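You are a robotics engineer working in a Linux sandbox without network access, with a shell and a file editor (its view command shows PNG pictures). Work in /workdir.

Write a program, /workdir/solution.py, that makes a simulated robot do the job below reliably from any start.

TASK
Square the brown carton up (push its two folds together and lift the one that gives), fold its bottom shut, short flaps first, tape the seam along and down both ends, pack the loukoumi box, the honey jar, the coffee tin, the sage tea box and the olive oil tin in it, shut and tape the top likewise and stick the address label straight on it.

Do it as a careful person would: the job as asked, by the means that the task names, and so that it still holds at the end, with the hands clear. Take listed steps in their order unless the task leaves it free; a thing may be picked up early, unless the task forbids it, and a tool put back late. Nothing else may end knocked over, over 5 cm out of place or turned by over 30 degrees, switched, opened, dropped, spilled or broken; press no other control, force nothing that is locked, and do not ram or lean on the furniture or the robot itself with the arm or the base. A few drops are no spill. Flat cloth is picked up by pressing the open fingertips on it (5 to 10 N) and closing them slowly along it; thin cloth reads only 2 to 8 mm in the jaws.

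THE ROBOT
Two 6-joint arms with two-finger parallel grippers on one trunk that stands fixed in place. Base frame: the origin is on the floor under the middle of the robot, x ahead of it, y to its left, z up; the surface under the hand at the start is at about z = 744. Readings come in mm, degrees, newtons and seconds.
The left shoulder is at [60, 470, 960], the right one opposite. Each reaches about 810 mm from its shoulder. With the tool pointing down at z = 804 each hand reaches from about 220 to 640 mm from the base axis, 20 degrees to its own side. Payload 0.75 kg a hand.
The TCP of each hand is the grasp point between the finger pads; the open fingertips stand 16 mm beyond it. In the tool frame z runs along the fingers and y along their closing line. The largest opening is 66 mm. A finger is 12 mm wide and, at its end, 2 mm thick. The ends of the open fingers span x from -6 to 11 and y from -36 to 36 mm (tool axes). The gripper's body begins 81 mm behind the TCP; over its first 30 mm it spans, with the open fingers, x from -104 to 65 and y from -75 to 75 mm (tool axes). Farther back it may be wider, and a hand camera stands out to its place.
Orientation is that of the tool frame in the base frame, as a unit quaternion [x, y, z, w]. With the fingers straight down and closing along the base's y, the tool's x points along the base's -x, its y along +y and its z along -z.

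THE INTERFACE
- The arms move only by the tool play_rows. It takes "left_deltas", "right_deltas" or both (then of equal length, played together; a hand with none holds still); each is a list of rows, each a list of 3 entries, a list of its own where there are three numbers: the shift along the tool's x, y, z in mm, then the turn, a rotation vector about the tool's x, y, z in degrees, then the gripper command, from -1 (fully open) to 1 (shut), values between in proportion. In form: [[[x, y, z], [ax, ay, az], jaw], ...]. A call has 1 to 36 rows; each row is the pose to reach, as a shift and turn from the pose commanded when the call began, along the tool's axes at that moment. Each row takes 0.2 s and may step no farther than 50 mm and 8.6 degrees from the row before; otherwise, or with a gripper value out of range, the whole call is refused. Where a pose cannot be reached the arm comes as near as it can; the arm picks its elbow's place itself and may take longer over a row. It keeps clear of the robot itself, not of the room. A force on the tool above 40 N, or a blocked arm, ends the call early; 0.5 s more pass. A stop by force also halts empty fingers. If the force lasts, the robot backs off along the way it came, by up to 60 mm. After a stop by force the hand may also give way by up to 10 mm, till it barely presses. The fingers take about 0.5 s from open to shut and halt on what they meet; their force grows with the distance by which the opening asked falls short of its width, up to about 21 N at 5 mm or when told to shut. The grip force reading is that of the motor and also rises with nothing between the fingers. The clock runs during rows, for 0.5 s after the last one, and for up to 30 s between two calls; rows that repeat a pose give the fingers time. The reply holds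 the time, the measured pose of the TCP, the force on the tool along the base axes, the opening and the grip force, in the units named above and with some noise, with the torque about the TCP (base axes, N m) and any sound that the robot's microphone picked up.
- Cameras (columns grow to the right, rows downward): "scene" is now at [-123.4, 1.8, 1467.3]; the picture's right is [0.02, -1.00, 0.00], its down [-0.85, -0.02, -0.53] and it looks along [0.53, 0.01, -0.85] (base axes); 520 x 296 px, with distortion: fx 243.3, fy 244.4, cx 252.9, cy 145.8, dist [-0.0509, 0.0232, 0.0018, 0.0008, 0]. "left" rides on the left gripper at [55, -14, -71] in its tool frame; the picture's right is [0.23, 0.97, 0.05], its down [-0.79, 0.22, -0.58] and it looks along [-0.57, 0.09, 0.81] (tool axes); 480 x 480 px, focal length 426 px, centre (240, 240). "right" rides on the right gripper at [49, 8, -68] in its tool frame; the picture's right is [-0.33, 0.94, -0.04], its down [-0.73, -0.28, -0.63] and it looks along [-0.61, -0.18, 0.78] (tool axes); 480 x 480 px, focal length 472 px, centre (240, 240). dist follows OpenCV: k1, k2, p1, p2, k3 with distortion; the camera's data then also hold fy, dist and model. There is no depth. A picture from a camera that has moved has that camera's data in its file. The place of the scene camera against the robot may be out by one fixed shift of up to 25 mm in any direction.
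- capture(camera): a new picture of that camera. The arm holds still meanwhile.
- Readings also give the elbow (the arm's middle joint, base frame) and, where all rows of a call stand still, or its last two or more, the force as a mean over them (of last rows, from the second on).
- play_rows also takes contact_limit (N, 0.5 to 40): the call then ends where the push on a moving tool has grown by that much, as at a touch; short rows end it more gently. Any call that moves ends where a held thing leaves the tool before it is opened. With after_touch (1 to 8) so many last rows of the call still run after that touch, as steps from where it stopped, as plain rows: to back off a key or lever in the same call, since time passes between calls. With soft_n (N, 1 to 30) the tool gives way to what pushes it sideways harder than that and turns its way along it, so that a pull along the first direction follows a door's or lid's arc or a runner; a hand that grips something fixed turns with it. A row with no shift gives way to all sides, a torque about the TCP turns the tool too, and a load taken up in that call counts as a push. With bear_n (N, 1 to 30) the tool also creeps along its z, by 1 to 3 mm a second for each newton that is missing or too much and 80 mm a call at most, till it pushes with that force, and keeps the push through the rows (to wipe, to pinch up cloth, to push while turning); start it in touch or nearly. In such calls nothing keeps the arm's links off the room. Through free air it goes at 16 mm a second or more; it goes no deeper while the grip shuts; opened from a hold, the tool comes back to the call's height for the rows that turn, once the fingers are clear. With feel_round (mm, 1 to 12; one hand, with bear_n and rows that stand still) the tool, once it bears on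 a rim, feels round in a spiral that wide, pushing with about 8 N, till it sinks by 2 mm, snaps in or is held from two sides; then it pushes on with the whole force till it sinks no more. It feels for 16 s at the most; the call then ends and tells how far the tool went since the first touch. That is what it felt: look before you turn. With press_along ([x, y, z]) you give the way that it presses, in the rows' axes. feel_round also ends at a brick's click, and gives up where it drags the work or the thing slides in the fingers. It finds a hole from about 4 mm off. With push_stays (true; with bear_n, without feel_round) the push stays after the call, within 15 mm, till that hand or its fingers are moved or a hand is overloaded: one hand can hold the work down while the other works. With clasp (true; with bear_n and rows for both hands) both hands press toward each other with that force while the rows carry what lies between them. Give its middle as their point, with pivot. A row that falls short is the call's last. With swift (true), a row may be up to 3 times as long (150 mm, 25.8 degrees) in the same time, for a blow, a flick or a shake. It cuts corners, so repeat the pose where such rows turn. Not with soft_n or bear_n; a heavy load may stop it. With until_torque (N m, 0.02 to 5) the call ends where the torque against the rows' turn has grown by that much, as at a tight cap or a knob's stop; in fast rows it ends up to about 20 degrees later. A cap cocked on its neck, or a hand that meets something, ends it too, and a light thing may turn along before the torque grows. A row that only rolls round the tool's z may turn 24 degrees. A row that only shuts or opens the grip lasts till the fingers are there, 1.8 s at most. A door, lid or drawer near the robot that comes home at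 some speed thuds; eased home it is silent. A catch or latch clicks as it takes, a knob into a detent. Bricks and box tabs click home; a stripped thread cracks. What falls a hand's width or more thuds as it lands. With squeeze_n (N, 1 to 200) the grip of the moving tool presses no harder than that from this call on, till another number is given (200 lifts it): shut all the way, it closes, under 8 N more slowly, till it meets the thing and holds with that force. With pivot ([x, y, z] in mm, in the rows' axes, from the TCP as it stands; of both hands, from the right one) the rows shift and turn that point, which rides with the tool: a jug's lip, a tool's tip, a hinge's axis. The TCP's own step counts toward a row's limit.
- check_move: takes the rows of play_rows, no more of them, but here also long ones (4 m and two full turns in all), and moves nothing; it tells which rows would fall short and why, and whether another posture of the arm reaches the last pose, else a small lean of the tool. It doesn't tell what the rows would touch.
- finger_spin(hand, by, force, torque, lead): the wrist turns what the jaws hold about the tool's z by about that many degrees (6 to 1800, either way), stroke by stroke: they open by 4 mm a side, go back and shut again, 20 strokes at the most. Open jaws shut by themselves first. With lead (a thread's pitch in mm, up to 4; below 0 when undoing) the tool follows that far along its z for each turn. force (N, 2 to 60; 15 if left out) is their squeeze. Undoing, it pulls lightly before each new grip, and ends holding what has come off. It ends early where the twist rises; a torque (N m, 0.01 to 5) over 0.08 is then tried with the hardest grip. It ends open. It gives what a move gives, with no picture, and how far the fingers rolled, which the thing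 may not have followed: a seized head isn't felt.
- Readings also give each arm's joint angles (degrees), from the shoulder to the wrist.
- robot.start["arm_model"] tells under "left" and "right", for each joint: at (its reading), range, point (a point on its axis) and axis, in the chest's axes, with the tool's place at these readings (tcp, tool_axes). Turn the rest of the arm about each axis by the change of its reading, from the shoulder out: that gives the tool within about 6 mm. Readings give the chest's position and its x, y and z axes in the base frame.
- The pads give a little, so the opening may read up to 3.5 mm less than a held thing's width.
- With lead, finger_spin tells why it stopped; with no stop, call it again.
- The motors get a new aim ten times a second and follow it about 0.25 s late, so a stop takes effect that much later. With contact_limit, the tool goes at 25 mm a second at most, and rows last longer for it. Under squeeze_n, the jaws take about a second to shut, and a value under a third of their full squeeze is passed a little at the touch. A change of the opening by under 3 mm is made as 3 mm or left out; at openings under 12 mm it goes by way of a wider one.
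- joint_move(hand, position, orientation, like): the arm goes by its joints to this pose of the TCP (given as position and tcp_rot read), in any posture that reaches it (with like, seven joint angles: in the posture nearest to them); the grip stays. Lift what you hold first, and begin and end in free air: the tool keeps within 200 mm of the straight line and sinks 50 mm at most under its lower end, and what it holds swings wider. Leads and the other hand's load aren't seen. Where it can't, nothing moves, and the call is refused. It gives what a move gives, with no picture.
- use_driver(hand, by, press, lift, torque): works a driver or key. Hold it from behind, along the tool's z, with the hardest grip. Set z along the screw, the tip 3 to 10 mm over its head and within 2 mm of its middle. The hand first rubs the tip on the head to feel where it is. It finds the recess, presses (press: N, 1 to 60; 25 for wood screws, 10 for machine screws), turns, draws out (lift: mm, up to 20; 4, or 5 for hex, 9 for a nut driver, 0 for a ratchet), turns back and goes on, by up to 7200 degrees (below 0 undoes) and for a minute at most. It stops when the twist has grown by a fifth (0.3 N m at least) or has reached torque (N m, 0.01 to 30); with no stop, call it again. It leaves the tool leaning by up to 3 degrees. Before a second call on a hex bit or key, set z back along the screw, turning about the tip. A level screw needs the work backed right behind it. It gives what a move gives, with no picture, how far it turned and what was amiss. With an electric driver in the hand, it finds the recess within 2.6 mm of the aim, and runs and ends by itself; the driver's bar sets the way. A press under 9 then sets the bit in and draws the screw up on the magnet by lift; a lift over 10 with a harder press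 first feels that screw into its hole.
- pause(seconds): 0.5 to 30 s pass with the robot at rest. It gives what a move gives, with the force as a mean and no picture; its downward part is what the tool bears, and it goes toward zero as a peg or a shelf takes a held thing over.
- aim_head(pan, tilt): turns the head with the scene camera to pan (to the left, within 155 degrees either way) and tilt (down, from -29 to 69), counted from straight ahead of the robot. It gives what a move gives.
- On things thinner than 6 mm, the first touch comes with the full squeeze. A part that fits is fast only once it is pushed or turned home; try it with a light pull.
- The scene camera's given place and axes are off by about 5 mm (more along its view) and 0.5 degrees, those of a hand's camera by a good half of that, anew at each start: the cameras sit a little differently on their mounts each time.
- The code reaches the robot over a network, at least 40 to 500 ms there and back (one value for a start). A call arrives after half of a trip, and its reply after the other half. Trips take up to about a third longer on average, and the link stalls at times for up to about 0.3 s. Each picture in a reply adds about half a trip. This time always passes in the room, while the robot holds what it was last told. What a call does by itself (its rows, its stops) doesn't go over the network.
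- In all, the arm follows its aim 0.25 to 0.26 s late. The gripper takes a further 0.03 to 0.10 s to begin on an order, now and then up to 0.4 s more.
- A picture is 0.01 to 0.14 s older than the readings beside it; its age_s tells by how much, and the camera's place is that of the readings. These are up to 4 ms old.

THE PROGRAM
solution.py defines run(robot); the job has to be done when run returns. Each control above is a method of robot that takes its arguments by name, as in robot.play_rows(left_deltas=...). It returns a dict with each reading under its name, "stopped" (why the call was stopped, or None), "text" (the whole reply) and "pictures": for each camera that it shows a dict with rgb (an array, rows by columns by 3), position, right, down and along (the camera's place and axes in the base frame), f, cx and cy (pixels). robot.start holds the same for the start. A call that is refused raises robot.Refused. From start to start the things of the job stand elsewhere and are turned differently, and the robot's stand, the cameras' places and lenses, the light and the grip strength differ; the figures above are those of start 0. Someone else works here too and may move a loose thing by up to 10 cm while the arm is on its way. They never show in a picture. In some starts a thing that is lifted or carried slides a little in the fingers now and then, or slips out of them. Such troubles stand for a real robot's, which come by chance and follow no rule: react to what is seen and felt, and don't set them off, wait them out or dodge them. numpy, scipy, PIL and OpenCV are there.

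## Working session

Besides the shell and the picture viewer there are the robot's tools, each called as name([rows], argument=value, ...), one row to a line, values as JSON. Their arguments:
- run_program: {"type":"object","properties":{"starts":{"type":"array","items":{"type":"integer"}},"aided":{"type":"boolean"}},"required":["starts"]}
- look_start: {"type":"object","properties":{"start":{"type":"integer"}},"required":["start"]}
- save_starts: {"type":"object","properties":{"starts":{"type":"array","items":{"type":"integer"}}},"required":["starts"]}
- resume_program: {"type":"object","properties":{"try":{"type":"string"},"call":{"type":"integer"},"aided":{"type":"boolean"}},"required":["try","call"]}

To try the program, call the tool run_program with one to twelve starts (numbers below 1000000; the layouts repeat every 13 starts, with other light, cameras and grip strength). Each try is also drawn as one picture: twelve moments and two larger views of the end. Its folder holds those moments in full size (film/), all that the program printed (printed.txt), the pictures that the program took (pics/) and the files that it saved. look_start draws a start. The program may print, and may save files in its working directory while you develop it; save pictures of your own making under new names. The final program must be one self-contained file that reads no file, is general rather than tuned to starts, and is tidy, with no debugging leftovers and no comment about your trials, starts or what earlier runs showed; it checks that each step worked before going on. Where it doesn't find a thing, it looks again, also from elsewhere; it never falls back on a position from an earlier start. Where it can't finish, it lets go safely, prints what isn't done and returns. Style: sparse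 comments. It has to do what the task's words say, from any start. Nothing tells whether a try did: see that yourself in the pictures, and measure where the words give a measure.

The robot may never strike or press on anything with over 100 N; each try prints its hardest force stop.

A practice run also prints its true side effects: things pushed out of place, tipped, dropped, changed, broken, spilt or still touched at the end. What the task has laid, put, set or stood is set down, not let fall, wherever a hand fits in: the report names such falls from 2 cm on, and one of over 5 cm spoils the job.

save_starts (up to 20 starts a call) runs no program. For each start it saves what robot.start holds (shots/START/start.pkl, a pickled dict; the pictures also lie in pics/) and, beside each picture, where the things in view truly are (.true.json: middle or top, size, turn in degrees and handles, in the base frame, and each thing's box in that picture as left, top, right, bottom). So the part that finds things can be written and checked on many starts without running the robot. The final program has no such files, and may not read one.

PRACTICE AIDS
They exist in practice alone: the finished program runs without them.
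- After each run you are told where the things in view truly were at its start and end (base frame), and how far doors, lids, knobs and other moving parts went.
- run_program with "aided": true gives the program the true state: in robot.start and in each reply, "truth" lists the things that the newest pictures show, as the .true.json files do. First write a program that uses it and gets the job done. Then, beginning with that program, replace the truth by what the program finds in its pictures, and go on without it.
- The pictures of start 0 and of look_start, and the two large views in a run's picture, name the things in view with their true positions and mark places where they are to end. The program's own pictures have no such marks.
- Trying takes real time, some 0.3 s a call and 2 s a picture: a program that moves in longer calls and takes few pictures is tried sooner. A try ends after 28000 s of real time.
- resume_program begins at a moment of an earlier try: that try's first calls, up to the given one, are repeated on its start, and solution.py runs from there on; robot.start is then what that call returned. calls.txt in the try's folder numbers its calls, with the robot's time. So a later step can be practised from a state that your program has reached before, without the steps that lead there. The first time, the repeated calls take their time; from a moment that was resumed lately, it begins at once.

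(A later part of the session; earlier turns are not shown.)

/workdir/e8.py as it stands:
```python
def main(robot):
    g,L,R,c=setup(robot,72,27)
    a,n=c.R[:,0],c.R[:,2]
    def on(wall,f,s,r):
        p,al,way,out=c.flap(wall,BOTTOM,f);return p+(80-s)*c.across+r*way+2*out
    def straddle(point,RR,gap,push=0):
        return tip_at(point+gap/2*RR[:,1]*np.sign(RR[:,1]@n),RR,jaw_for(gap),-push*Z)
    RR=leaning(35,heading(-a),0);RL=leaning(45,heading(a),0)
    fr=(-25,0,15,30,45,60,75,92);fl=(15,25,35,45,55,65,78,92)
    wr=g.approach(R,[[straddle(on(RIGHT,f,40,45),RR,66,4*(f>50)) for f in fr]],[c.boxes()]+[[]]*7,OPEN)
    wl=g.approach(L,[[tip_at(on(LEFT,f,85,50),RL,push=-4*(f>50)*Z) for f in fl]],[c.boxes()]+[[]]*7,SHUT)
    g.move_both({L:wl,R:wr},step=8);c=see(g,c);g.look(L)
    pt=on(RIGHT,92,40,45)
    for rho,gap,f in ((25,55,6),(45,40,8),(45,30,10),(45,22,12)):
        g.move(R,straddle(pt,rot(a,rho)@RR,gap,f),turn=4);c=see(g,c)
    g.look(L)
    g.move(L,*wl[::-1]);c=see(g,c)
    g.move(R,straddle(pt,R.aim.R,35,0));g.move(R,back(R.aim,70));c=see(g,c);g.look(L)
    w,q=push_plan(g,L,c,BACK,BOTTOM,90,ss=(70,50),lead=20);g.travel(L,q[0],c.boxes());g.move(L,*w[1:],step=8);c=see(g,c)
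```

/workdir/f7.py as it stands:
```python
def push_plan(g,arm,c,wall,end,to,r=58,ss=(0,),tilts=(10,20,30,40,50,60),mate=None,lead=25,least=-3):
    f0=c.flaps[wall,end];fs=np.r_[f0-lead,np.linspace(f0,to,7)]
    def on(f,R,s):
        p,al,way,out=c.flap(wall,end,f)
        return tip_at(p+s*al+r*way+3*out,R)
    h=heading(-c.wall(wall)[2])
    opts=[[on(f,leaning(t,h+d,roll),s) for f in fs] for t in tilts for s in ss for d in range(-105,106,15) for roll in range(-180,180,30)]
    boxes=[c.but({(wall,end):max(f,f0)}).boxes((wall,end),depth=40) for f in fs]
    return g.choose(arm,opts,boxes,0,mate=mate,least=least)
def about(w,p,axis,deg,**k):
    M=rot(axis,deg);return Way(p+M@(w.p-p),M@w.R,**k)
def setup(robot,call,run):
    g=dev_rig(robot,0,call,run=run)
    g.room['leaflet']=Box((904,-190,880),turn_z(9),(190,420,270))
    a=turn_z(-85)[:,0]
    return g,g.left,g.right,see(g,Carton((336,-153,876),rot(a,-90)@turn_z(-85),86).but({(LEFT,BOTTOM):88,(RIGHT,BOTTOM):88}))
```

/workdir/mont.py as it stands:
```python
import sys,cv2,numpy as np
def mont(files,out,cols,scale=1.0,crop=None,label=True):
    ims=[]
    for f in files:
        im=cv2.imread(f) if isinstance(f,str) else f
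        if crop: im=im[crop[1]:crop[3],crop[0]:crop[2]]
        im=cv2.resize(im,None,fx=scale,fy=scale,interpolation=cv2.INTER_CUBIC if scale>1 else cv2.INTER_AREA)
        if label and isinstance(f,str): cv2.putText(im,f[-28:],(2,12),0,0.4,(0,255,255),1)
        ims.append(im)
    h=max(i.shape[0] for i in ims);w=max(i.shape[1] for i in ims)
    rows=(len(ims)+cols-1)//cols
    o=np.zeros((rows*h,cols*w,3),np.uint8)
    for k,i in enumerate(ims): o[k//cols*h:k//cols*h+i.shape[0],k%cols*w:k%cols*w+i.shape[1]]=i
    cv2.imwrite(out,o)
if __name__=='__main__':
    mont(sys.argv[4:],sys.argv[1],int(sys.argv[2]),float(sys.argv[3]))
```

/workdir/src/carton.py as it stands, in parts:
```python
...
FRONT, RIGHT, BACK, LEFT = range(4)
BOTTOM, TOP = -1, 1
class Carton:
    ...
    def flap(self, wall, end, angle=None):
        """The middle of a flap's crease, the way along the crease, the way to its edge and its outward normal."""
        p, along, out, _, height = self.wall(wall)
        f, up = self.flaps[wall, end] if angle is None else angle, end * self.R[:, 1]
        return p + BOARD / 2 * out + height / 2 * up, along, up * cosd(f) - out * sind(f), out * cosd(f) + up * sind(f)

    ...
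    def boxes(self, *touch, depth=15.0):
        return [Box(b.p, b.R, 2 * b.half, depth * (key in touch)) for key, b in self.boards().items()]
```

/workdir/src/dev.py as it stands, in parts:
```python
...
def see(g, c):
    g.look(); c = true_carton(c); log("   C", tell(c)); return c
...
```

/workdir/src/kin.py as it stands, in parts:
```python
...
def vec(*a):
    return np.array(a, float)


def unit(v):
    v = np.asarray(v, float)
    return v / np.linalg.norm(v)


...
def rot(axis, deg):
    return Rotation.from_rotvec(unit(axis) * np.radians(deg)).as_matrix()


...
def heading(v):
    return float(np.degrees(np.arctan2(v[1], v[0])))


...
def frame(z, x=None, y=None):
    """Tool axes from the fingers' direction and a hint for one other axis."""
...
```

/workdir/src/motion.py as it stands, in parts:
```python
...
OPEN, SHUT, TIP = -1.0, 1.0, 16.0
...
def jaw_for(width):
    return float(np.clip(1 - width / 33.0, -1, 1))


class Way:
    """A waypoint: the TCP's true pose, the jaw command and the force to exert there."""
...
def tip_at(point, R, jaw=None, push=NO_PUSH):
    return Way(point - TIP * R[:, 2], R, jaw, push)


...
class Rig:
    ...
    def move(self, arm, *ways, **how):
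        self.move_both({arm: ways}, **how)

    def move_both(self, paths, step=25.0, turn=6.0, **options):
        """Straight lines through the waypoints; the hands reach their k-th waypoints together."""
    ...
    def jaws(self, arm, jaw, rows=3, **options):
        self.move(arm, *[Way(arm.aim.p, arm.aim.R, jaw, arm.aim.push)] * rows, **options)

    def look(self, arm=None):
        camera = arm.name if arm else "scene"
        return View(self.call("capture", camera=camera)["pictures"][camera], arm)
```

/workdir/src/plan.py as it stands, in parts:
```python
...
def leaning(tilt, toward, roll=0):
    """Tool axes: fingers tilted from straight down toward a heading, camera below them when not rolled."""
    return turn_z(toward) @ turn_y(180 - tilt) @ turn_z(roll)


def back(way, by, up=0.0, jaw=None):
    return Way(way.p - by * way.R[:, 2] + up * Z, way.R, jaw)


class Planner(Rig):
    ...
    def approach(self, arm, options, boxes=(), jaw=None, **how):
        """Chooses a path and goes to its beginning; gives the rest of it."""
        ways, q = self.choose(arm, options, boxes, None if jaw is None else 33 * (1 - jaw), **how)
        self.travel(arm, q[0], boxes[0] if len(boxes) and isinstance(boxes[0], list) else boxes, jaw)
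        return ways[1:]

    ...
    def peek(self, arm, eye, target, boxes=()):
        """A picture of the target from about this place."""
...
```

```bash
cd /workdir && sed -i 's/RR=leaning(35,heading(-a),0)/RR=leaning(40,heading(-a),180)/' e8.py && ./mk f7.py e8.py && python3 dry.py 27 72; grep chose /tmp/dry/log.txt
```

```text
['90 r p [ 474. -236.  952.] e [3.4 1.8 8.1] [ 0.7 -0.8 -0. ] q [ 17.   8. 122.  93.  32.   5.] F [9. 0. 4.] w 35.0', '91 r p [ 434. -285.  984.] e [-2.   0.4  1.9] [0.5 0.2 0.1] q [ 10.  -4. 129.  81.  38.  14.] F [9. 0. 4.] w 35.0'] Traceback (most recent call last):
    main(robot)
    w,q=push_plan(g,L,c,BACK,BOTTOM,90,ss=(70,50),lead=20);g.travel(L,q[0],c.boxes());g.move(L,*w[1:],step=8);c=see(g,c)
    return g.choose(arm,opts,boxes,0,mate=mate,least=least)
    t = time.time(); w, q = _choose(self, arm, options, *a, **k)
    raise Trouble(f"no room for the {arm.name} hand ({nearest:.0f} mm)")
<run_path>.Trouble: no room for the left hand (-3 mm)


   chose r of 1 score -1.4 gap 27.8 tilt 40 toward 95 [13. 26. 86. 43. 68. 81.] 0.0s
   chose l of 1 score -1.0 gap 41.1 tilt 45 toward -85 [ 50.  37.  70.  39.  40. -57.] 0.0s
```

resume_program(try="027_start0", call=72, aided=true)

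```text
start 0: the program ran to its end; ended at 151 s after 21 calls; force stops 0; side effects: none; picture: runs/032_start0/film.png
truly, at the start (base frame, mm): loukoumi box middle [358.0, 102.0, 761.0], turned 27.0 degrees; brown carton inside top [418.0, -147.0, 828.0], turned -81.0 degrees; honey jar middle [561.0, 271.0, 775.0], turned -93.0 degrees; coffee tin middle [426.0, 236.0, 782.0], turned 5.0 degrees; sage tea box middle [335.0, 230.0, 779.0], turned -167.0 degrees; olive oil tin middle [671.0, 144.0, 782.0], turned -80.0 degrees; address label middle [486.0, 102.0, 819.0], turned -76.0 degrees; brown carton left bottom flap middle [370.0, -115.0, 753.0], turned to 0.0 degrees (shut 90.0, open 0.0); brown carton front bottom flap middle [372.0, -155.0, 746.0], turned to 0.0 degrees (shut 90.0, open 0.0); label feeder middle [511.0, 108.0, 782.0], turned -76.0 degrees; brown carton left wall middle [456.0, -101.0, 753.0], turned to 2.0 degrees (shut 90.0, open 0.0); brown carton back bottom flap middle [398.0, -313.0, 756.0], turned to 0.0 degrees (shut 90.0, open 0.0); brown carton left top flap middle [542.0, -87.0, 753.0], turned to 0.0 degrees (shut 90.0, open 0.0); brown carton back wall middle [488.0, -298.0, 756.0], turned to 178.0 degrees (shut 90.0, open 0.0); brown carton front top flap middle [552.0, -126.0, 746.0], turned to 0.0 degrees (shut 90.0, open 0.0); brown carton back top flap middle [578.0, -284.0, 756.0], turned to 0.0 degrees (shut 90.0, open 0.0)
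truly, at the end (base frame, mm): brown carton middle [275.0, -64.0, 872.0], turned -89.0 degrees; loukoumi box middle [358.0, 102.0, 761.0], turned 26.0 degrees; brown carton inside top [356.0, -62.0, 918.0], turned -89.0 degrees; honey jar middle [561.0, 271.0, 775.0], turned -93.0 degrees; coffee tin middle [426.0, 236.0, 782.0], turned 5.0 degrees; sage tea box middle [335.0, 230.0, 779.0], turned -167.0 degrees; olive oil tin middle [671.0, 144.0, 782.0], turned -80.0 degrees; address label middle [486.0, 102.0, 819.0], turned -76.0 degrees; brown carton back bottom flap middle [437.0, -73.0, 967.0], turned to -1.4 degrees (shut 90.0, open 0.0); brown carton left bottom flap middle [351.0, 23.0, 947.0], turned to 49.0 degrees (shut 90.0, open 0.0); brown carton right bottom flap middle [358.0, -189.0, 961.0], turned to 1.4 degrees (shut 90.0, open 0.0); brown carton front bottom flap middle [272.0, -64.0, 963.0], turned to -2.0 degrees (shut 90.0, open 0.0); brown carton back wall middle [439.0, -73.0, 876.0], turned to 94.8 degrees (shut 90.0, open 0.0); brown carton right wall middle [360.0, -190.0, 874.0], turned to 85.2 degrees (shut 90.0, open 0.0); brown carton back top flap middle [441.0, -73.0, 785.0], turned to 0.3 degrees (shut 90.0, open 0.0); brown carton right top flap middle [362.0, -190.0, 786.0], turned to 0.0 degrees (shut 90.0, open 0.0)
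truly, parts that move: brown carton left bottom flap turns from 90 (shut) to 0 (open) degrees: 0 at the start, 0 to 95.7 on the way, 49 at the end; brown carton front bottom flap turns from 90 (shut) to 0 (open) degrees: 0 at the start, -2.9 to 0 on the way, -2 at the end; brown carton left wall turns from 90 (shut) to 0 (open) degrees: 2 at the start, 2 to 87.6 on the way, 87.5 at the end; brown carton back bottom flap turns from 90 (shut) to 0 (open) degrees: 0 at the start, -1.5 to 0 on the way, -1.4 at the end; brown carton left top flap turns from 90 (shut) to 0 (open) degrees: 0 at the start, 0 to 1.4 on the way, 1.4 at the end; brown carton back wall turns from 90 (shut) to 0 (open) degrees: 178 at the start, 92.4 to 178 on the way, 94.8 at the end; brown carton front top flap turns from 90 (shut) to 0 (open) degrees: 0 at the start, -0.2 to 0 on the way, -0.2 at the end; brown carton back top flap turns from 90 (shut) to 0 (open) degrees: 0 at the start, 0 to 0.3 on the way, 0.3 at the end
```

```bash
cd /workdir && ./lg | grep -v -e pic -e chose; python3 sheet.py last lrs 74 999 5 0.6
```

```text
 C mid [407 -151 876] yaw -85 up [-0.0, -1.0, -0.0] open 82 B[-3, 0, -1, 88] T[0, 0, 0, 0]
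74 r p [490 -304 975] e [-0 -1 0.9] [-0.2 0 -0 ] q [5 20 88 42 76 76] F [-11 -2 0] w 66.1
75 l p [389 -31 984] e [-2.5 -1.6 1.6] [-0.2 -0.2 -0.2] q [48 27 78 39 45 -54] F [-9 10 -1] w 0.0
76 l p [386 -70 934] e [-2.9 -1.4 -0.2] [0.2 -0 -0 ] q [51 35 73 39 40 -54] F [2 -2 6] w 0.0
76 r p [492 -240 930] e [-0.9 -2.9 -5 ] [-0.5 0.2 0.2] q [13 25 89 44 67 78] F [2 0 3] w 66.1
 C mid [422 -104 876] yaw -68 up [-0.0, -1.0, -0.0] open 88 B[-2, 2, -2, 96] T[0, 0, 0, 0]
79 r p [522 -197 933] e [11.9 -26 -12.8] [-1.7 0.6 -1.8] q [20 21 97 52 40 61] F [13 -3 -1] w 54.7
 C mid [394 -75 890] yaw -76 up [0.13, -0.99, -0.0] open 88 B[-1, 2, -1, 83] T[0, 0, 0, 0]
81 r p [510 -197 933] e [14.3 -25.3 -12.6] [-1.7 0.6 -3.2] q [23 16 112 91 23 12] F [10 -4 0] w 39.1
 C mid [390 -74 887] yaw -78 up [0.1, -0.99, -0.0] open 87 B[-1, 1, -1, 82] T[0, 0, 0, 0]
83 r p [506 -199 927] e [13.6 -26.5 -15.1] [-1.8 0.7 -3.3] q [23 16 114 94 23 9] F [9 -6 1] w 29.3
 C mid [389 -75 886] yaw -79 up [0.09, -1.0, -0.0] open 87 B[-1, 1, -1, 81] T[0, 0, 0, 0]
85 r p [502 -200 923] e [12.8 -27 -16.5] [-1.9 1 -3.3] q [23 16 115 95 23 8] F [7 -6 2] w 21.3
 C mid [389 -75 885] yaw -79 up [0.08, -1.0, -0.0] open 87 B[-1, 1, -1, 81] T[0, 0, 0, 0]
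88 l p [389 -38 981] e [-1.5 0.2 0.5] [0.1 0.1 -0.2] q [48 28 76 38 45 -53] F [10 -12 -0] w 0.0
 C mid [388 -74 884] yaw -79 up [0.08, -1.0, -0.01] open 86 B[-2, 1, -2, 56] T[0, 0, 0, 0]
90 r p [507 -193 942] e [12.9 -20.7 -1.9] [-0.8 -0.2 -2.8] q [23 15 113 92 23 11] F [1 -6 -3] w 35.0
91 r p [459 -220 981] e [-0.8 -0.1 -0.6] [-0.1 0 -0.1] q [21 2 121 83 28 19] F [9 4 -2] w 35.3
 C mid [357 -68 874] yaw -89 up [0.0, -1.0, 0.02] open 85 B[-2, 1, -1, 49] T[0, 0, 0, 1]
Traceback (most recent call last):
<run_path>.Trouble: no room for the left hand (-5 mm)

10
```

View /workdir/v/a.png

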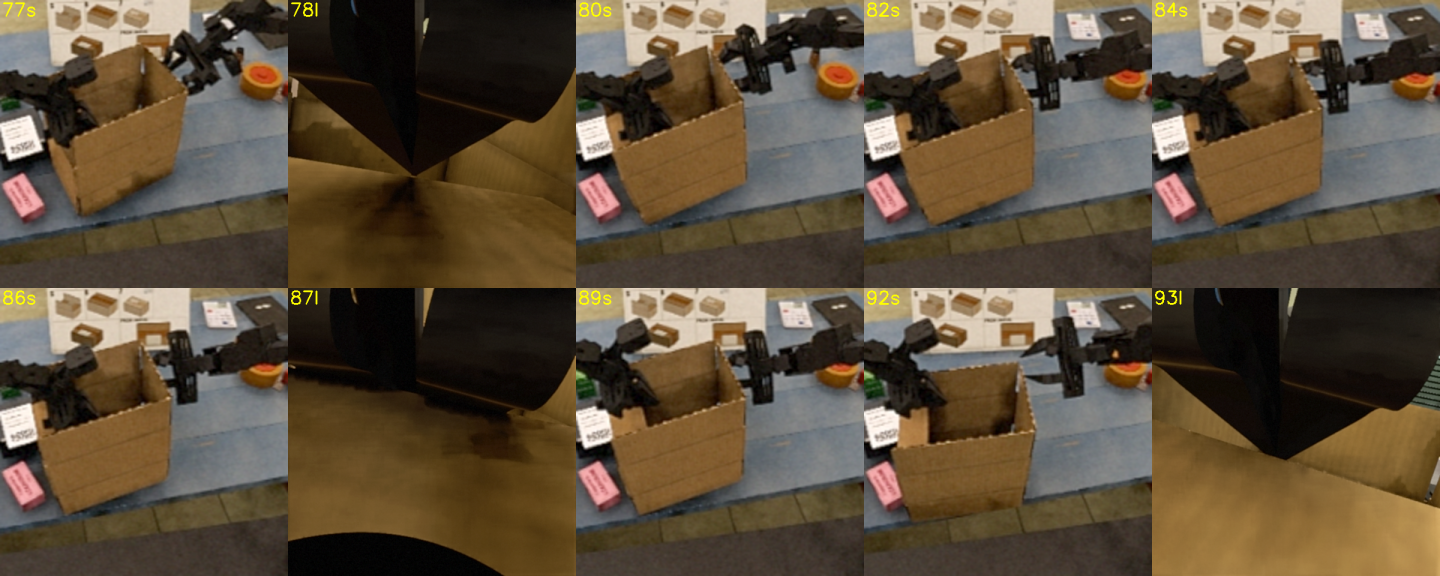

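```bash
cd /workdir && cat >> f7.py <<'E'
def pinch(g,arm,c,wall,end,ss,press=0):
    p,al,way,out=c.flap(wall,end)
    opts=[[back(w,60),back(w,30),w] for s in ss for h in range(-60,61,10) for y in (1,-1) for w in [tip_at(p+s*al+45*way,frame(rot(out,h)@-way,y=y*out))]]
    g.move(arm,*g.approach(arm,opts,[c.boxes(),[],[]],jaw_for(40)),step=12);g.jaws(arm,SHUT)
    if press: g.move(arm,Way(arm.aim.p,arm.aim.R,push=-press*Z))
def unpinch(g,arm):
    g.move(arm,Way(arm.aim.p,arm.aim.R));g.jaws(arm,jaw_for(40));g.move(arm,back(arm.aim,60))
E
cat > e8.py <<'E'
def main(robot):
    g,L,R,c=setup(robot,72,27)
    a,n=c.R[:,0],c.R[:,2]
    def on(wall,f,s,r):
        p,al,way,out=c.flap(wall,BOTTOM,f);return p+(80-s)*c.across+r*way+2*out
    def straddle(point,RR,gap,push=0):
        return tip_at(point+gap/2*RR[:,1]*np.sign(RR[:,1]@n),RR,jaw_for(gap),-push*Z)
    RR=leaning(40,heading(-a),180);RL=leaning(45,heading(a),0)
    fr=(-25,0,15,30,45,60,75,92);fl=(15,25,35,45,55,65,78,92)
    pinch(g,L,c,FRONT,BOTTOM,(-30,),6)
    wr=g.approach(R,[[straddle(on(RIGHT,f,40,45),RR,66,4*(f>50)) for f in fr]],[c.boxes()]+[[]]*7,OPEN)
    g.move(R,*wr,step=8);c=see(g,c);unpinch(g,L);c=see(g,c)
    wl=g.approach(L,[[tip_at(on(LEFT,f,85,50),RL,push=-4*(f>50)*Z) for f in fl]],[c.boxes()]+[[]]*7,SHUT)
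    g.move(L,*wl,step=8);c=see(g,c)
    pt=on(RIGHT,92,40,45)
    for rho,gap,f in ((25,55,6),(45,40,8),(45,30,10),(45,22,12)):
        g.move(R,straddle(pt,rot(a,rho)@RR,gap,f),turn=4);c=see(g,c)
    g.move(L,*wl[::-1]);c=see(g,c)
    g.move(R,straddle(pt,R.aim.R,35,0));g.move(R,back(R.aim,70));c=see(g,c);g.look(L)
E
./mk f7.py e8.py && python3 dry.py 27 72; grep chose /tmp/dry/log.txt
```

```text
dry ok
   chose l of 26 score -0.9 gap 19.0 tilt 40 toward -85 [ 60.  36.  60.  21.  49. -34.] 0.0s
   chose r of 1 score -1.4 gap 27.8 tilt 40 toward 95 [13. 26. 86. 43. 68. 81.] 0.0s
   chose l of 1 score -0.7 gap 41.1 tilt 45 toward -85 [ 50.  37.  70.  39.  40. -57.] 0.0s
```

resume_program(try="027_start0", call=72, aided=true)

```text
start 0: the program ran to its end; ended at 164 s after 29 calls; force stops 0; side effects: none; picture: runs/033_start0/film.png
truly, at the start (base frame, mm): loukoumi box middle [358.0, 102.0, 761.0], turned 27.0 degrees; brown carton inside top [418.0, -147.0, 828.0], turned -81.0 degrees; honey jar middle [561.0, 271.0, 775.0], turned -93.0 degrees; coffee tin middle [426.0, 236.0, 782.0], turned 5.0 degrees; sage tea box middle [335.0, 230.0, 779.0], turned -167.0 degrees; olive oil tin middle [671.0, 144.0, 782.0], turned -80.0 degrees; address label middle [486.0, 102.0, 819.0], turned -76.0 degrees; brown carton left bottom flap middle [370.0, -115.0, 753.0], turned to 0.0 degrees (shut 90.0, open 0.0); brown carton front bottom flap middle [372.0, -155.0, 746.0], turned to 0.0 degrees (shut 90.0, open 0.0); label feeder middle [511.0, 108.0, 782.0], turned -76.0 degrees; brown carton left wall middle [456.0, -101.0, 753.0], turned to 2.0 degrees (shut 90.0, open 0.0); brown carton back bottom flap middle [398.0, -313.0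, 756.0], turned to 0.0 degrees (shut 90.0, open 0.0); brown carton left top flap middle [542.0, -87.0, 753.0], turned to 0.0 degrees (shut 90.0, open 0.0); brown carton back wall middle [488.0, -298.0, 756.0], turned to 178.0 degrees (shut 90.0, open 0.0); brown carton front top flap middle [552.0, -126.0, 746.0], turned to 0.0 degrees (shut 90.0, open 0.0); brown carton back top flap middle [578.0, -284.0, 756.0], turned to 0.0 degrees (shut 90.0, open 0.0)
truly, at the end (base frame, mm): brown carton middle [349.0, -84.0, 876.0], turned -60.0 degrees; loukoumi box middle [358.0, 102.0, 761.0], turned 27.0 degrees; brown carton inside top [420.0, -43.0, 920.0], turned -60.0 degrees; honey jar middle [561.0, 271.0, 775.0], turned -93.0 degrees; coffee tin middle [426.0, 236.0, 782.0], turned 5.0 degrees; sage tea box middle [335.0, 230.0, 779.0], turned -167.0 degrees; address label middle [487.0, 123.0, 820.0], turned -100.0 degrees; brown carton left bottom flap middle [378.0, 27.0, 943.0], turned to 59.7 degrees (shut 90.0, open 0.0); brown carton right bottom flap middle [482.0, -151.0, 963.0], turned to 3.5 degrees (shut 90.0, open 0.0); brown carton front bottom flap middle [348.0, -84.0, 967.0], turned to -1.5 degrees (shut 90.0, open 0.0); brown carton left wall middle [362.0, 58.0, 876.0], turned to 86.5 degrees (shut 90.0, open 0.0); brown carton right wall middle [483.0, -153.0, 876.0], turned to 86.5 degrees (shut 90.0, open 0.0); brown carton back bottom flap middle [497.0, -10.0, 967.0], turned to -1.3 degrees (shut 90.0, open 0.0); brown carton back wall middle [496.0, -11.0, 876.0], turned to 93.5 degrees (shut 90.0, open 0.0); brown carton left top flap middle [363.0, 58.0, 788.0], turned to 1.4 degrees (shut 90.0, open 0.0); brown carton right top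 flap middle [483.0, -153.0, 788.0], turned to 0.0 degrees (shut 90.0, open 0.0)
truly, parts that move: brown carton left bottom flap turns from 90 (shut) to 0 (open) degrees: 0 at the start, 0 to 86.7 on the way, 59.7 at the end; brown carton front bottom flap turns from 90 (shut) to 0 (open) degrees: 0 at the start, -5.3 to 0 on the way, -1.5 at the end; brown carton left wall turns from 90 (shut) to 0 (open) degrees: 2 at the start, 2 to 102.1 on the way, 86.5 at the end; brown carton back bottom flap turns from 90 (shut) to 0 (open) degrees: 0 at the start, -6.8 to 0 on the way, -1.3 at the end; brown carton left top flap turns from 90 (shut) to 0 (open) degrees: 0 at the start, 0 to 2 on the way, 1.4 at the end; brown carton back wall turns from 90 (shut) to 0 (open) degrees: 178 at the start, 77.9 to 178 on the way, 93.5 at the end; brown carton front top flap turns from 90 (shut) to 0 (open) degrees: 0 at the start, 0 to 1 on the way, 0.9 at the end; brown carton back top flap turns from 90 (shut) to 0 (open) degrees: 0 at the start, 0 to 0.1 on the way, 0.1 at the end
```

```bash
cd /workdir && ./lg | grep -v -e pic -e chose; python3 sheet.py last lrs 74 999 5 0.5
```

```text
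 C mid [407 -151 876] yaw -85 up [-0.0, -1.0, -0.0] open 82 B[-3, 0, -1, 88] T[0, 0, 0, 0]
74 l p [313 -70 1029] e [-1.1 -0.5 -0.3] [0 0.1 -0.2] q [60 24 72 19 50 -31] F [-6 11 -3] w 39.9
75 l p [320 -107 984] e [0.6 0.5 0.5] [-0.2 -0.1 0.1] q [61 33 66 19 46 -30] F [-6 14 -2] w 39.9
76 l p [320 -108 984] e [0.7 0.2 0.8] [-0.3 -0.4 -0.1] q [61 33 66 19 46 -30] F [-6 10 -1] w 2.7
77 l p [320 -109 984] e [0.6 -0.8 0.6] [-0.2 -0.5 -0.1] q [61 33 66 19 46 -30] F [-5 10 6] w 2.7
78 r p [491 -303 975] e [0.9 0.7 0.7] [-0 0 0.1] q [5 20 88 42 76 76] F [-10 -2 -0] w 66.1
79 r p [496 -249 930] e [3.3 -11.7 -5.1] [-0.7 0.3 -1 ] q [12 25 89 44 67 78] F [4 -3 4] w 65.7
 C mid [404 -123 876] yaw -84 up [-0.0, -1.0, 0.01] open 102 B[-2, 2, -7, 38] T[1, 0, 0, 0]
81 l p [320 -109 985] e [0.6 -0.6 0.8] [-0.1 0.2 0.7] q [61 33 65 18 47 -29] F [-8 14 -0] w 2.7
82 l p [319 -109 985] e [-0.4 -1.5 0.9] [-0.3 0.4 0.8] q [61 33 65 19 46 -29] F [5 -9 3] w 39.5
83 l p [313 -69 1029] e [-0.9 1.1 -0.7] [-0.2 0 -0.2] q [60 23 73 20 49 -31] F [7 -15 1] w 39.5
 C mid [420 -106 876] yaw -67 up [-0.0, -1.0, 0.0] open 83 B[-2, 2, -1, 37] T[1, 0, 0, 0]
85 l p [372 8 984] e [1.3 2 0.9] [0.1 0 0.1] q [46 19 90 43 42 -60] F [1 -1 4] w 0.0
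86 l p [386 -32 950] e [4.7 0.4 16.4] [-1.7 -0.5 0.7] q [48 28 84 46 38 -62] F [-1 5 17] w 0.0
 C mid [423 -110 876] yaw -67 up [-0.0, -1.0, -0.0] open 87 B[-5, 2, -1, 76] T[1, 0, 0, 0]
88 r p [535 -217 941] e [21.7 -42 -4.8] [-1.5 -0.5 -4 ] q [17 21 96 52 41 61] F [10 -11 4] w 54.7
 C mid [449 -91 875] yaw -59 up [-0.0, -1.0, -0.01] open 88 B[-2, 2, -6, 87] T[1, 0, 0, 0]
90 r p [524 -217 942] e [24.7 -40.5 -3.4] [-0.9 -0.2 -5.3] q [20 15 112 91 24 12] F [11 -11 5] w 37.2
 C mid [450 -91 875] yaw -58 up [-0.0, -1.0, -0.0] open 88 B[-2, 16, -6, 87] T[1, 0, 0, 0]
92 r p [520 -218 938] e [24.3 -40.7 -3.5] [-0.7 -0 -5.5] q [20 15 113 93 24 10] F [13 -9 8] w 27.7
 C mid [449 -91 875] yaw -58 up [-0.0, -1.0, -0.0] open 88 B[-2, 16, -6, 87] T[1, 0, 0, 0]
94 r p [517 -218 935] e [24 -40.7 -4.1] [-0.5 0.3 -5.7] q [20 15 114 95 24 9] F [8 -10 8] w 19.0
 C mid [449 -91 875] yaw -58 up [-0.0, -1.0, -0.0] open 88 B[-2, 16, -6, 87] T[1, 0, 0, 0]
96 l p [373 -3 980] e [-0 -0.4 0.3] [0.1 -0.2 0.2] q [47 21 88 42 42 -59] F [10 -12 -1] w 0.0
 C mid [447 -88 876] yaw -59 up [0.0, -1.0, -0.0] open 88 B[-2, 14, -1, 87] T[1, 0, 0, 2]
98 r p [496 -175 947] e [-1.9 1.9 3.1] [-0.2 -0.2 0.1] q [25 14 112 91 25 13] F [-4 -1 -2] w 35.3
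99 r p [463 -225 980] e [-0.6 -0.3 -1.4] [0.2 0 -0.1] q [20 3 121 83 29 18] F [9 4 -3] w 35.3
 C mid [423 -47 876] yaw -60 up [0.0, -1.0, 0.0] open 86 B[-2, 4, -1, 60] T[1, 0, 0, 1]
10
```

View /workdir/v/a.png

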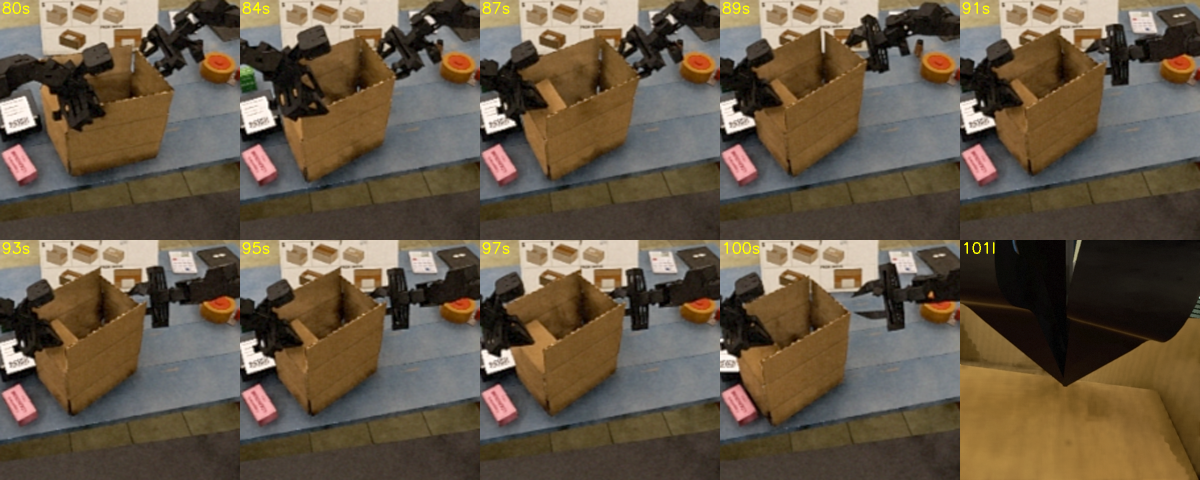

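```bash
cd /workdir && cat > e8.py <<'E'
def main(robot):
    g,L,R,c=setup(robot,89,28)
    a,n=c.R[:,0],c.R[:,2]
    def on(wall,f,s,r):
        p,al,way,out=c.flap(wall,BOTTOM,f);return p+(80-s)*c.across+r*way+2*out
    def straddle(point,RR,gap,push=0):
        return tip_at(point+gap/2*RR[:,1]*np.sign(RR[:,1]@n),RR,jaw_for(gap),-push*Z)
    RR=leaning(40,heading(-a),180);RL=leaning(45,heading(a),0)
    fs=(20,40,52,65,78,92)
    wr=g.approach(R,[[back(straddle(on(RIGHT,20,40,48),RR,66),40)]+[straddle(on(RIGHT,f,40,48),RR,66,4*(f>60)) for f in fs]],[c.boxes()]+[[]]*6,OPEN)
    wl=g.approach(L,[[tip_at(on(LEFT,f,85,50),RL,push=-4*(f>60)*Z) for f in (10,)+fs]],[c.boxes()]+[[]]*6,SHUT)
    g.move_both({L:wl,R:wr},step=8);c=see(g,c)
    pt=on(RIGHT,92,40,48)
    for rho,gap,f in ((25,55,6),(45,40,8),(45,30,10),(45,22,12)):
        g.move(R,straddle(pt,rot(a,rho)@RR,gap,f),turn=4);c=see(g,c)
    g.move(L,*wl[::-1]);c=see(g,c)
    g.move(R,straddle(pt,R.aim.R,35,0));g.move(R,back(R.aim,70));c=see(g,c);g.look(L)
E
./mk f7.py e8.py && python3 dry.py 28 89
```

```text
dry ok
```

resume_program(try="028_start0", call=89, aided=true)

```text
start 0: the program ran to its end; ended at 187 s after 20 calls; force stops 0; side effects: gift carton back bottom is still touched; picture: runs/034_start0/film.png
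truly, at the start (base frame, mm): loukoumi box middle [358.0, 102.0, 761.0], turned 27.0 degrees; brown carton inside top [418.0, -147.0, 828.0], turned -81.0 degrees; honey jar middle [561.0, 271.0, 775.0], turned -93.0 degrees; coffee tin middle [426.0, 236.0, 782.0], turned 5.0 degrees; sage tea box middle [335.0, 230.0, 779.0], turned -167.0 degrees; olive oil tin middle [671.0, 144.0, 782.0], turned -80.0 degrees; address label middle [486.0, 102.0, 819.0], turned -76.0 degrees; brown carton left bottom flap middle [370.0, -115.0, 753.0], turned to 0.0 degrees (shut 90.0, open 0.0); brown carton front bottom flap middle [372.0, -155.0, 746.0], turned to 0.0 degrees (shut 90.0, open 0.0); label feeder middle [511.0, 108.0, 782.0], turned -76.0 degrees; brown carton left wall middle [456.0, -101.0, 753.0], turned to 2.0 degrees (shut 90.0, open 0.0); brown carton back bottom flap middle [398.0, -313.0, 756.0], turned to 0.0 degrees (shut 90.0, open 0.0); brown carton left top flap middle [542.0, -87.0, 753.0], turned to 0.0 degrees (shut 90.0, open 0.0); brown carton back wall middle [488.0, -298.0, 756.0], turned to 178.0 degrees (shut 90.0, open 0.0); brown carton front top flap middle [552.0, -126.0, 746.0], turned to 0.0 degrees (shut 90.0, open 0.0); brown carton back top flap middle [578.0, -284.0, 756.0], turned to 0.0 degrees (shut 90.0, open 0.0)
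truly, at the end (base frame, mm): brown carton middle [300.0, -150.0, 876.0], turned -93.0 degrees; loukoumi box middle [358.0, 102.0, 761.0], turned 27.0 degrees; brown carton inside top [381.0, -154.0, 920.0], turned -93.0 degrees; honey jar middle [561.0, 271.0, 775.0], turned -93.0 degrees; coffee tin middle [426.0, 236.0, 782.0], turned 5.0 degrees; sage tea box middle [335.0, 230.0, 779.0], turned -167.0 degrees; olive oil tin middle [671.0, 144.0, 782.0], turned -80.0 degrees; address label middle [486.0, 102.0, 819.0], turned -76.0 degrees; brown carton left bottom flap middle [384.0, -73.0, 938.0], turned to 67.9 degrees (shut 90.0, open 0.0); brown carton right bottom flap middle [378.0, -238.0, 924.0], turned to 87.8 degrees (shut 90.0, open 0.0); brown carton left wall middle [388.0, -36.0, 876.0], turned to 87.6 degrees (shut 90.0, open 0.0); brown carton back bottom flap middle [454.0, -164.0, 966.0], turned to 12.3 degrees (shut 90.0, open 0.0); brown carton right wall middle [375.0, -279.0, 876.0], turned to 87.6 degrees (shut 90.0, open 0.0); brown carton front bottom flap middle [300.0, -150.0, 967.0], turned to 0.4 degrees (shut 90.0, open 0.0); brown carton back wall middle [463.0, -165.0, 876.0], turned to 92.4 degrees (shut 90.0, open 0.0); brown carton front top flap middle [301.0, -150.0, 784.0], turned to 1.3 degrees (shut 90.0, open 0.0)
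truly, parts that move: brown carton left bottom flap turns from 90 (shut) to 0 (open) degrees: 0 at the start, 0 to 101.1 on the way, 67.9 at the end; brown carton front bottom flap turns from 90 (shut) to 0 (open) degrees: 0 at the start, -1.5 to 1.6 on the way, 0.4 at the end; brown carton left wall turns from 90 (shut) to 0 (open) degrees: 2 at the start, 2 to 87.6 on the way, 87.6 at the end; brown carton back bottom flap turns from 90 (shut) to 0 (open) degrees: 0 at the start, -1.5 to 29.3 on the way, 12.3 at the end; brown carton left top flap turns from 90 (shut) to 0 (open) degrees: 0 at the start, 0 to 0 on the way, 0 at the end; brown carton back wall turns from 90 (shut) to 0 (open) degrees: 178 at the start, 92.4 to 178 on the way, 92.4 at the end; brown carton front top flap turns from 90 (shut) to 0 (open) degrees: 0 at the start, 0 to 9.3 on the way, 1.3 at the end; brown carton back top flap turns from 90 (shut) to 0 (open) degrees: 0 at the start, 0 to 0 on the way, 0 at the end
```

```bash
cd /workdir && ./lg | grep -v -e pic -e chose | sed -E 's/q \[[^]]*\]//; s/up \[[^]]*\]//; s/T\[[^]]*\]//'; python3 sheet.py last lrs 91 999 4 0.55
```

```text
 C mid [415 -146 876] yaw -83  open 86 B[-2, 52, -2, 58] 
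91 r p [475 -305 1063] e [-1.2 0.4 0.7] [0 0.1 0.2]  F [-11 -1 -4] w 65.7
92 r p [504 -281 1015] e [-2.1 -0.1 3.3] [0 -0.1 0 ]  F [-9 -1 -1] w 65.7
93 l p [393 -20 984] e [-0 0.2 0.8] [-0 -0 0.2]  F [11 -12 -1] w 0.0
94 l p [394 -65 935] e [-1.4 -1.4 1.3] [-0.1 0 -0.2]  F [3 -4 8] w 0.0
94 r p [502 -225 934] e [0.5 -2.8 -0.8] [-0.2 0.4 -0.6]  F [3 -0 6] w 65.7
 C mid [416 -147 876] yaw -83  open 88 B[-2, 95, -2, 99] 
96 r p [488 -226 940] e [-0.5 -1.8 -5.9] [-0.1 1.1 -0.7]  F [12 3 1] w 54.7
 C mid [411 -147 876] yaw -84  open 88 B[-1, 101, 5, 100] 
98 r p [478 -232 945] e [3.6 -6 -0.5] [0.1 0.6 -1.8]  F [10 0 7] w 40.3
 C mid [397 -150 876] yaw -88  open 88 B[2, 95, 18, 101] 
100 r p [475 -232 944] e [4.4 -5.6 1.6] [0.3 -0.1 -1.4]  F [10 2 10] w 29.6
 C mid [396 -150 876] yaw -88  open 88 B[2, 93, 24, 101] 
102 r p [471 -232 939] e [3.3 -5.2 -0.2] [0.3 0.6 -1.7]  F [6 1 11] w 20.5
 C mid [393 -150 875] yaw -88  open 88 B[2, 94, 29, 101] 
104 l p [395 -30 982] e [0.9 -0.9 0.5] [0.1 0 0.1]  F [10 -12 -1] w 0.0
 C mid [393 -150 875] yaw -88  open 88 B[1, 94, 29, 87] 
106 r p [474 -230 947] e [2 -3.5 3.2] [-0.1 -0.4 -0.6]  F [-3 -2 -2] w 35.0
107 r p [440 -276 982] e [-0.7 -0.6 0.3] [0.1 0.3 -0.1]  F [9 2 -2] w 34.6
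 C mid [381 -157 876] yaw -93  open 88 B[0, 88, 12, 68] 
8
```

View /workdir/v/a.png

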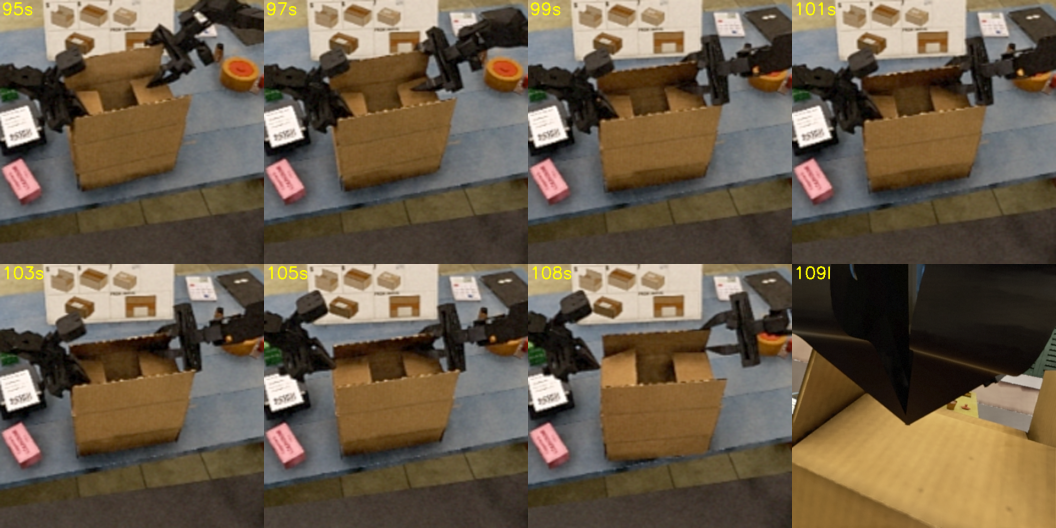

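```bash
cd /workdir && cat > lq <<'E'
#!/bin/bash
/workdir/lg $1 | grep -v -e pic -e chose | sed -E 's/q \[[^]]*\]//; s/up \[[^]]*\]//; s/(e \[[^]]*\]) \[[^]]*\]/\1/'
E
chmod +x lq; cat > e8.py <<'E'
def main(robot):
    g,L,R,c=setup(robot,95,34)
    a,n=c.R[:,0],c.R[:,2]
    def on(wall,f,s,r):
        p,al,way,out=c.flap(wall,BOTTOM,f);return p+(80-s)*c.across+r*way+2*out
    def straddle(point,RR,gap,push=0):
        return tip_at(point+gap/2*RR[:,1]*np.sign(RR[:,1]@n),RR,jaw_for(gap),-push*Z)
    RR=R.aim.R
    for rho,gap,f,s,z in ((20,45,4,32,0),(35,25,3,22,3),(45,0,2,11,14),(60,0,3,14,11)):
        g.move(R,straddle(on(RIGHT,90,s,48)+z*Z,rot(a,rho)@RR,gap,f),turn=4);see(g,c)
    c=see(g,c)
    def lo(wall,f,s,r,RR,push=0,jaw=None):
        p,al,way,out=c.flap(wall,BOTTOM,f);return tip_at(p+s*a+r*way+2*out,RR,jaw,-push*Z)
    RL=leaning(45,heading(a)+15,0)
    g.move(L,back(L.aim,70,20),back(lo(BACK,15,-70,60,RL),60),lo(BACK,20,-60,60,RL),lo(BACK,40,-60,60,RL),lo(BACK,c.flaps[BACK,BOTTOM],-60,60,RL,3),step=12);see(g,c)
    g.jaws(R,jaw_for(22));g.move(R,back(R.aim,90));see(g,c)
    g.move(L,lo(BACK,70,-60,60,RL,4),lo(BACK,91,-60,60,RL,9),step=8);c=see(g,c)
    RR=leaning(45,heading(n)+35,90)
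    ws=g.approach(R,[[lo(FRONT,f,20,68,RR,4*(f>50)) for f in (-25,0,15,30,45,60,75,91)]],[c.boxes()]+[[]]*7,SHUT)
    g.move(R,*ws,step=8);c=see(g,c)
    g.move(R,*ws[:2:-1],back(ws[3],50));g.move(L,lo(BACK,60,-60,60,RL),lo(BACK,30,-60,60,RL));c=see(g,c);g.move(L,back(L.aim,60))
    g.peek(R,c.middle+vec(-100,-230,200),c.middle,c.boxes())
E
./mk f7.py e8.py && python3 dry.py 34 95
```

```text
dry ok
```

resume_program(try="034_start0", call=95, aided=true)

```text
start 0: the program ran to its end; ended at 192 s after 17 calls; force stops 0; side effects: gift carton left is still touched; gift carton back bottom is still touched; picture: runs/035_start0/film.png
truly, at the start (base frame, mm): loukoumi box middle [358.0, 102.0, 761.0], turned 27.0 degrees; brown carton inside top [418.0, -147.0, 828.0], turned -81.0 degrees; honey jar middle [561.0, 271.0, 775.0], turned -93.0 degrees; coffee tin middle [426.0, 236.0, 782.0], turned 5.0 degrees; sage tea box middle [335.0, 230.0, 779.0], turned -167.0 degrees; olive oil tin middle [671.0, 144.0, 782.0], turned -80.0 degrees; address label middle [486.0, 102.0, 819.0], turned -76.0 degrees; brown carton left bottom flap middle [370.0, -115.0, 753.0], turned to 0.0 degrees (shut 90.0, open 0.0); brown carton front bottom flap middle [372.0, -155.0, 746.0], turned to 0.0 degrees (shut 90.0, open 0.0); label feeder middle [511.0, 108.0, 782.0], turned -76.0 degrees; brown carton left wall middle [456.0, -101.0, 753.0], turned to 2.0 degrees (shut 90.0, open 0.0); brown carton back bottom flap middle [398.0, -313.0, 756.0], turned to 0.0 degrees (shut 90.0, open 0.0); brown carton left top flap middle [542.0, -87.0, 753.0], turned to 0.0 degrees (shut 90.0, open 0.0); brown carton back wall middle [488.0, -298.0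, 756.0], turned to 178.0 degrees (shut 90.0, open 0.0); brown carton front top flap middle [552.0, -126.0, 746.0], turned to 0.0 degrees (shut 90.0, open 0.0); brown carton back top flap middle [578.0, -284.0, 756.0], turned to 0.0 degrees (shut 90.0, open 0.0)
truly, at the end (base frame, mm): brown carton middle [282.0, -201.0, 880.0], turned -91.0 degrees; loukoumi box middle [358.0, 102.0, 761.0], turned 27.0 degrees; brown carton inside top [361.0, -200.0, 929.0], turned -91.0 degrees; honey jar middle [561.0, 271.0, 775.0], turned -93.0 degrees; coffee tin middle [426.0, 236.0, 782.0], turned 5.0 degrees; sage tea box middle [335.0, 230.0, 779.0], turned -167.0 degrees; olive oil tin middle [671.0, 144.0, 782.0], turned -80.0 degrees; address label middle [486.0, 102.0, 819.0], turned -76.0 degrees; brown carton right bottom flap middle [361.0, -284.0, 936.0], turned to 88.4 degrees (shut 90.0, open 0.0); brown carton back bottom flap middle [421.0, -206.0, 974.0], turned to 29.5 degrees (shut 90.0, open 0.0); brown carton left bottom flap middle [360.0, -121.0, 934.0], turned to 80.4 degrees (shut 90.0, open 0.0); brown carton left wall middle [365.0, -84.0, 879.0], turned to 87.5 degrees (shut 90.0, open 0.0); brown carton right wall middle [362.0, -327.0, 890.0], turned to 87.5 degrees (shut 90.0, open 0.0); brown carton back wall middle [445.0, -210.0, 889.0], turned to 92.5 degrees (shut 90.0, open 0.0); brown carton front bottom flap middle [277.0, -197.0, 971.0], turned to -0.0 degrees (shut 90.0, open 0.0); brown carton back top flap middle [451.0, -214.0, 798.0], turned to -1.4 degrees (shut 90.0, open 0.0)
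truly, parts that move: brown carton left bottom flap turns from 90 (shut) to 0 (open) degrees: 0 at the start, 0 to 111.5 on the way, 80.4 at the end; brown carton front bottom flap turns from 90 (shut) to 0 (open) degrees: 0 at the start, -1.5 to 0.4 on the way, -0 at the end; brown carton left wall turns from 90 (shut) to 0 (open) degrees: 2 at the start, 2 to 89.3 on the way, 87.5 at the end; brown carton back bottom flap turns from 90 (shut) to 0 (open) degrees: 0 at the start, -1.5 to 49.7 on the way, 29.5 at the end; brown carton left top flap turns from 90 (shut) to 0 (open) degrees: 0 at the start, 0 to 0 on the way, 0 at the end; brown carton back wall turns from 90 (shut) to 0 (open) degrees: 178 at the start, 90.7 to 178 on the way, 92.5 at the end; brown carton front top flap turns from 90 (shut) to 0 (open) degrees: 0 at the start, -8.8 to 3.9 on the way, 1.1 at the end; brown carton back top flap turns from 90 (shut) to 0 (open) degrees: 0 at the start, -1.4 to 0 on the way, -1.4 at the end
```

```bash
cd /workdir && ./lq; python3 sheet.py last lrs 99 999 5 0.5
```

```text
 C mid [416 -147 876] yaw -83  open 88 B[-2, 95, -2, 99] T[0, 0, 0, 0]
97 r p [493 -225 940] e [-0.8 -1.3 -3.9]  F [12 3 -0] w 44.8
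 C mid [414 -146 876] yaw -84  open 88 B[-1, 97, 4, 100] T[0, 0, 0, 0]
99 r p [492 -229 942] e [1.9 -4.2 -2.3]  F [11 2 -0] w 25.8
 C mid [403 -149 876] yaw -88  open 88 B[0, 92, 11, 101] T[4, 0, 0, 0]
101 r p [486 -225 942] e [-3.2 -0.1 -5.6]  F [9 3 -4] w 4.6
 C mid [409 -147 877] yaw -87  open 89 B[0, 87, 34, 102] T[-1, 0, 0, 0]
103 r p [489 -235 945] e [4.8 -9.5 3.1]  F [4 -6 22] w 4.2
 C mid [419 -152 882] yaw -89  open 88 B[0, 90, 48, 112] T[-9, 0, 0, 0]
 C mid [419 -152 882] yaw -89  open 88 B[0, 90, 48, 112] T[-9, 0, 0, 0]
106 l p [446 -83 992] e [5.2 2.3 4.7]  F [13 -14 6] w 0.0
 C mid [410 -146 881] yaw -87  open 88 B[0, 90, 50, 86] T[0, 0, 0, 0]
108 r p [485 -228 946] e [1.1 -2.2 4.1]  F [-2 -2 14] w 19.8
109 r p [431 -290 977] e [-1.1 0.4 0.4]  F [9 3 -3] w 21.3
 C mid [376 -198 888] yaw -92  open 88 B[0, 88, 27, 80] T[-9, 0, -1, 0]
111 l p [438 -76 941] e [11.1 8.7 -4.9]  F [5 -2 10] w 0.0
 C mid [363 -205 885] yaw -91  open 88 B[0, 88, 29, 80] T[-9, 0, -1, 0]
Traceback (most recent call last):
<run_path>.Trouble: no free way for the right arm

7
```

View /workdir/v/a.png

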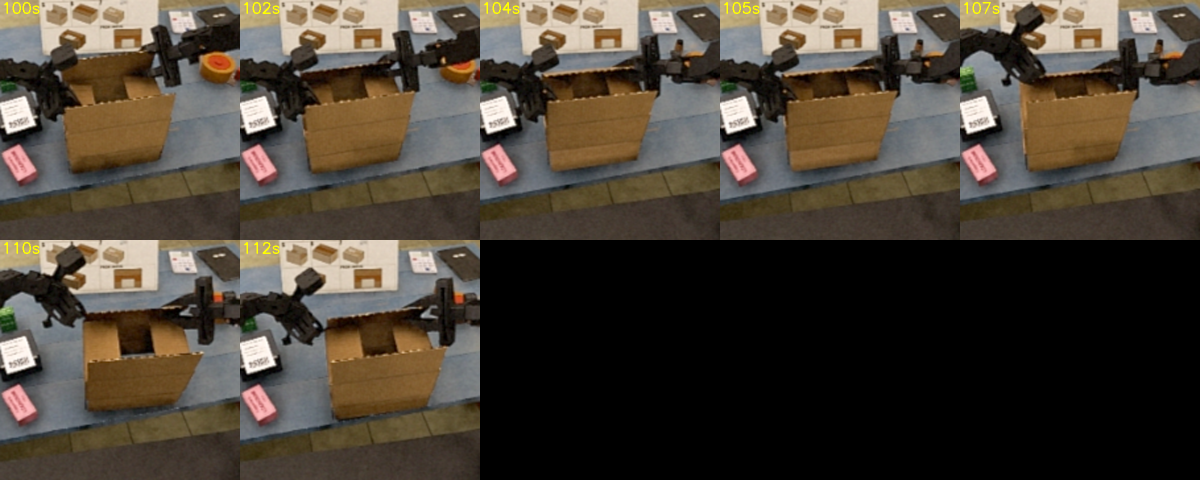

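```bash
cd /workdir && cat >> f7.py <<'E'
def edge_pose(point,inward,outside,rho,gap,push,flip=1,dip=8):
    """inner finger's lower outer edge runs along inward and ends at point"""
    R=frame(inward,x=flip*Z);sy=np.sign(R[:,1]@outside)
    e=R@vec(.35*flip,.4*sy,1)
    R=rot(np.cross(e,inward),np.degrees(np.arccos(unit(e)@inward)))@R
    R=rot(np.cross(Z,inward),dip)@rot(np.cross(outside,Z),rho)@R
    return Way(point-R@vec(2-6*flip,-sy*(gap/2+2),TIP),R,jaw_for(gap),-push*Z)
E
cat > e8.py <<'E'
def main(robot):
    g,L,R,c=setup(robot,89,28)
    a,n=c.R[:,0],c.R[:,2]
    def on(wall,f,s,r):
        p,al,way,out=c.flap(wall,BOTTOM,f);return p+(80-s)*c.across+r*way+2*out
    RL=leaning(62,heading(a),180)
    fs=(25,40,52,65,78,98)
    E=lambda f,rho,gap,push,s=50,z=0: edge_pose(on(RIGHT,f,s,45)+z*Z,-a,n,rho,gap,push,dip=8+(98-f)*.4)
    RL=leaning(62,heading(a),90)
    wr=g.approach(R,[[back(E(25,10,66,0),40)]+[E(f,10,66,4*(f>60)+8*(f>90)) for f in fs]],[c.boxes()]+[[]]*6,OPEN)
    wl=g.approach(L,[[tip_at(on(LEFT,f,115,45),RL,push=-(4*(f>60)+6*(f>90))*Z) for f in (10,)+fs]],[c.boxes()]+[[]]*6,SHUT)
    g.move_both({L:wl,R:wr},step=8);see(g,c)
    for rho,gap,f in ((50,66,14),(85,66,14),(90,48,14),(90,32,14)):
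        g.move(R,E(98,rho,gap,f),turn=5);see(g,c)
    for rho,gap,f,s,z in ((60,36,7,66,5),(30,55,6,98,6),(5,66,9,118,6)):
        g.move(R,E(98,rho,gap,f,s,z),turn=5);see(g,c)
E
./mk f7.py e8.py && python3 dry.py 28 89
```

```text
dry ok
```

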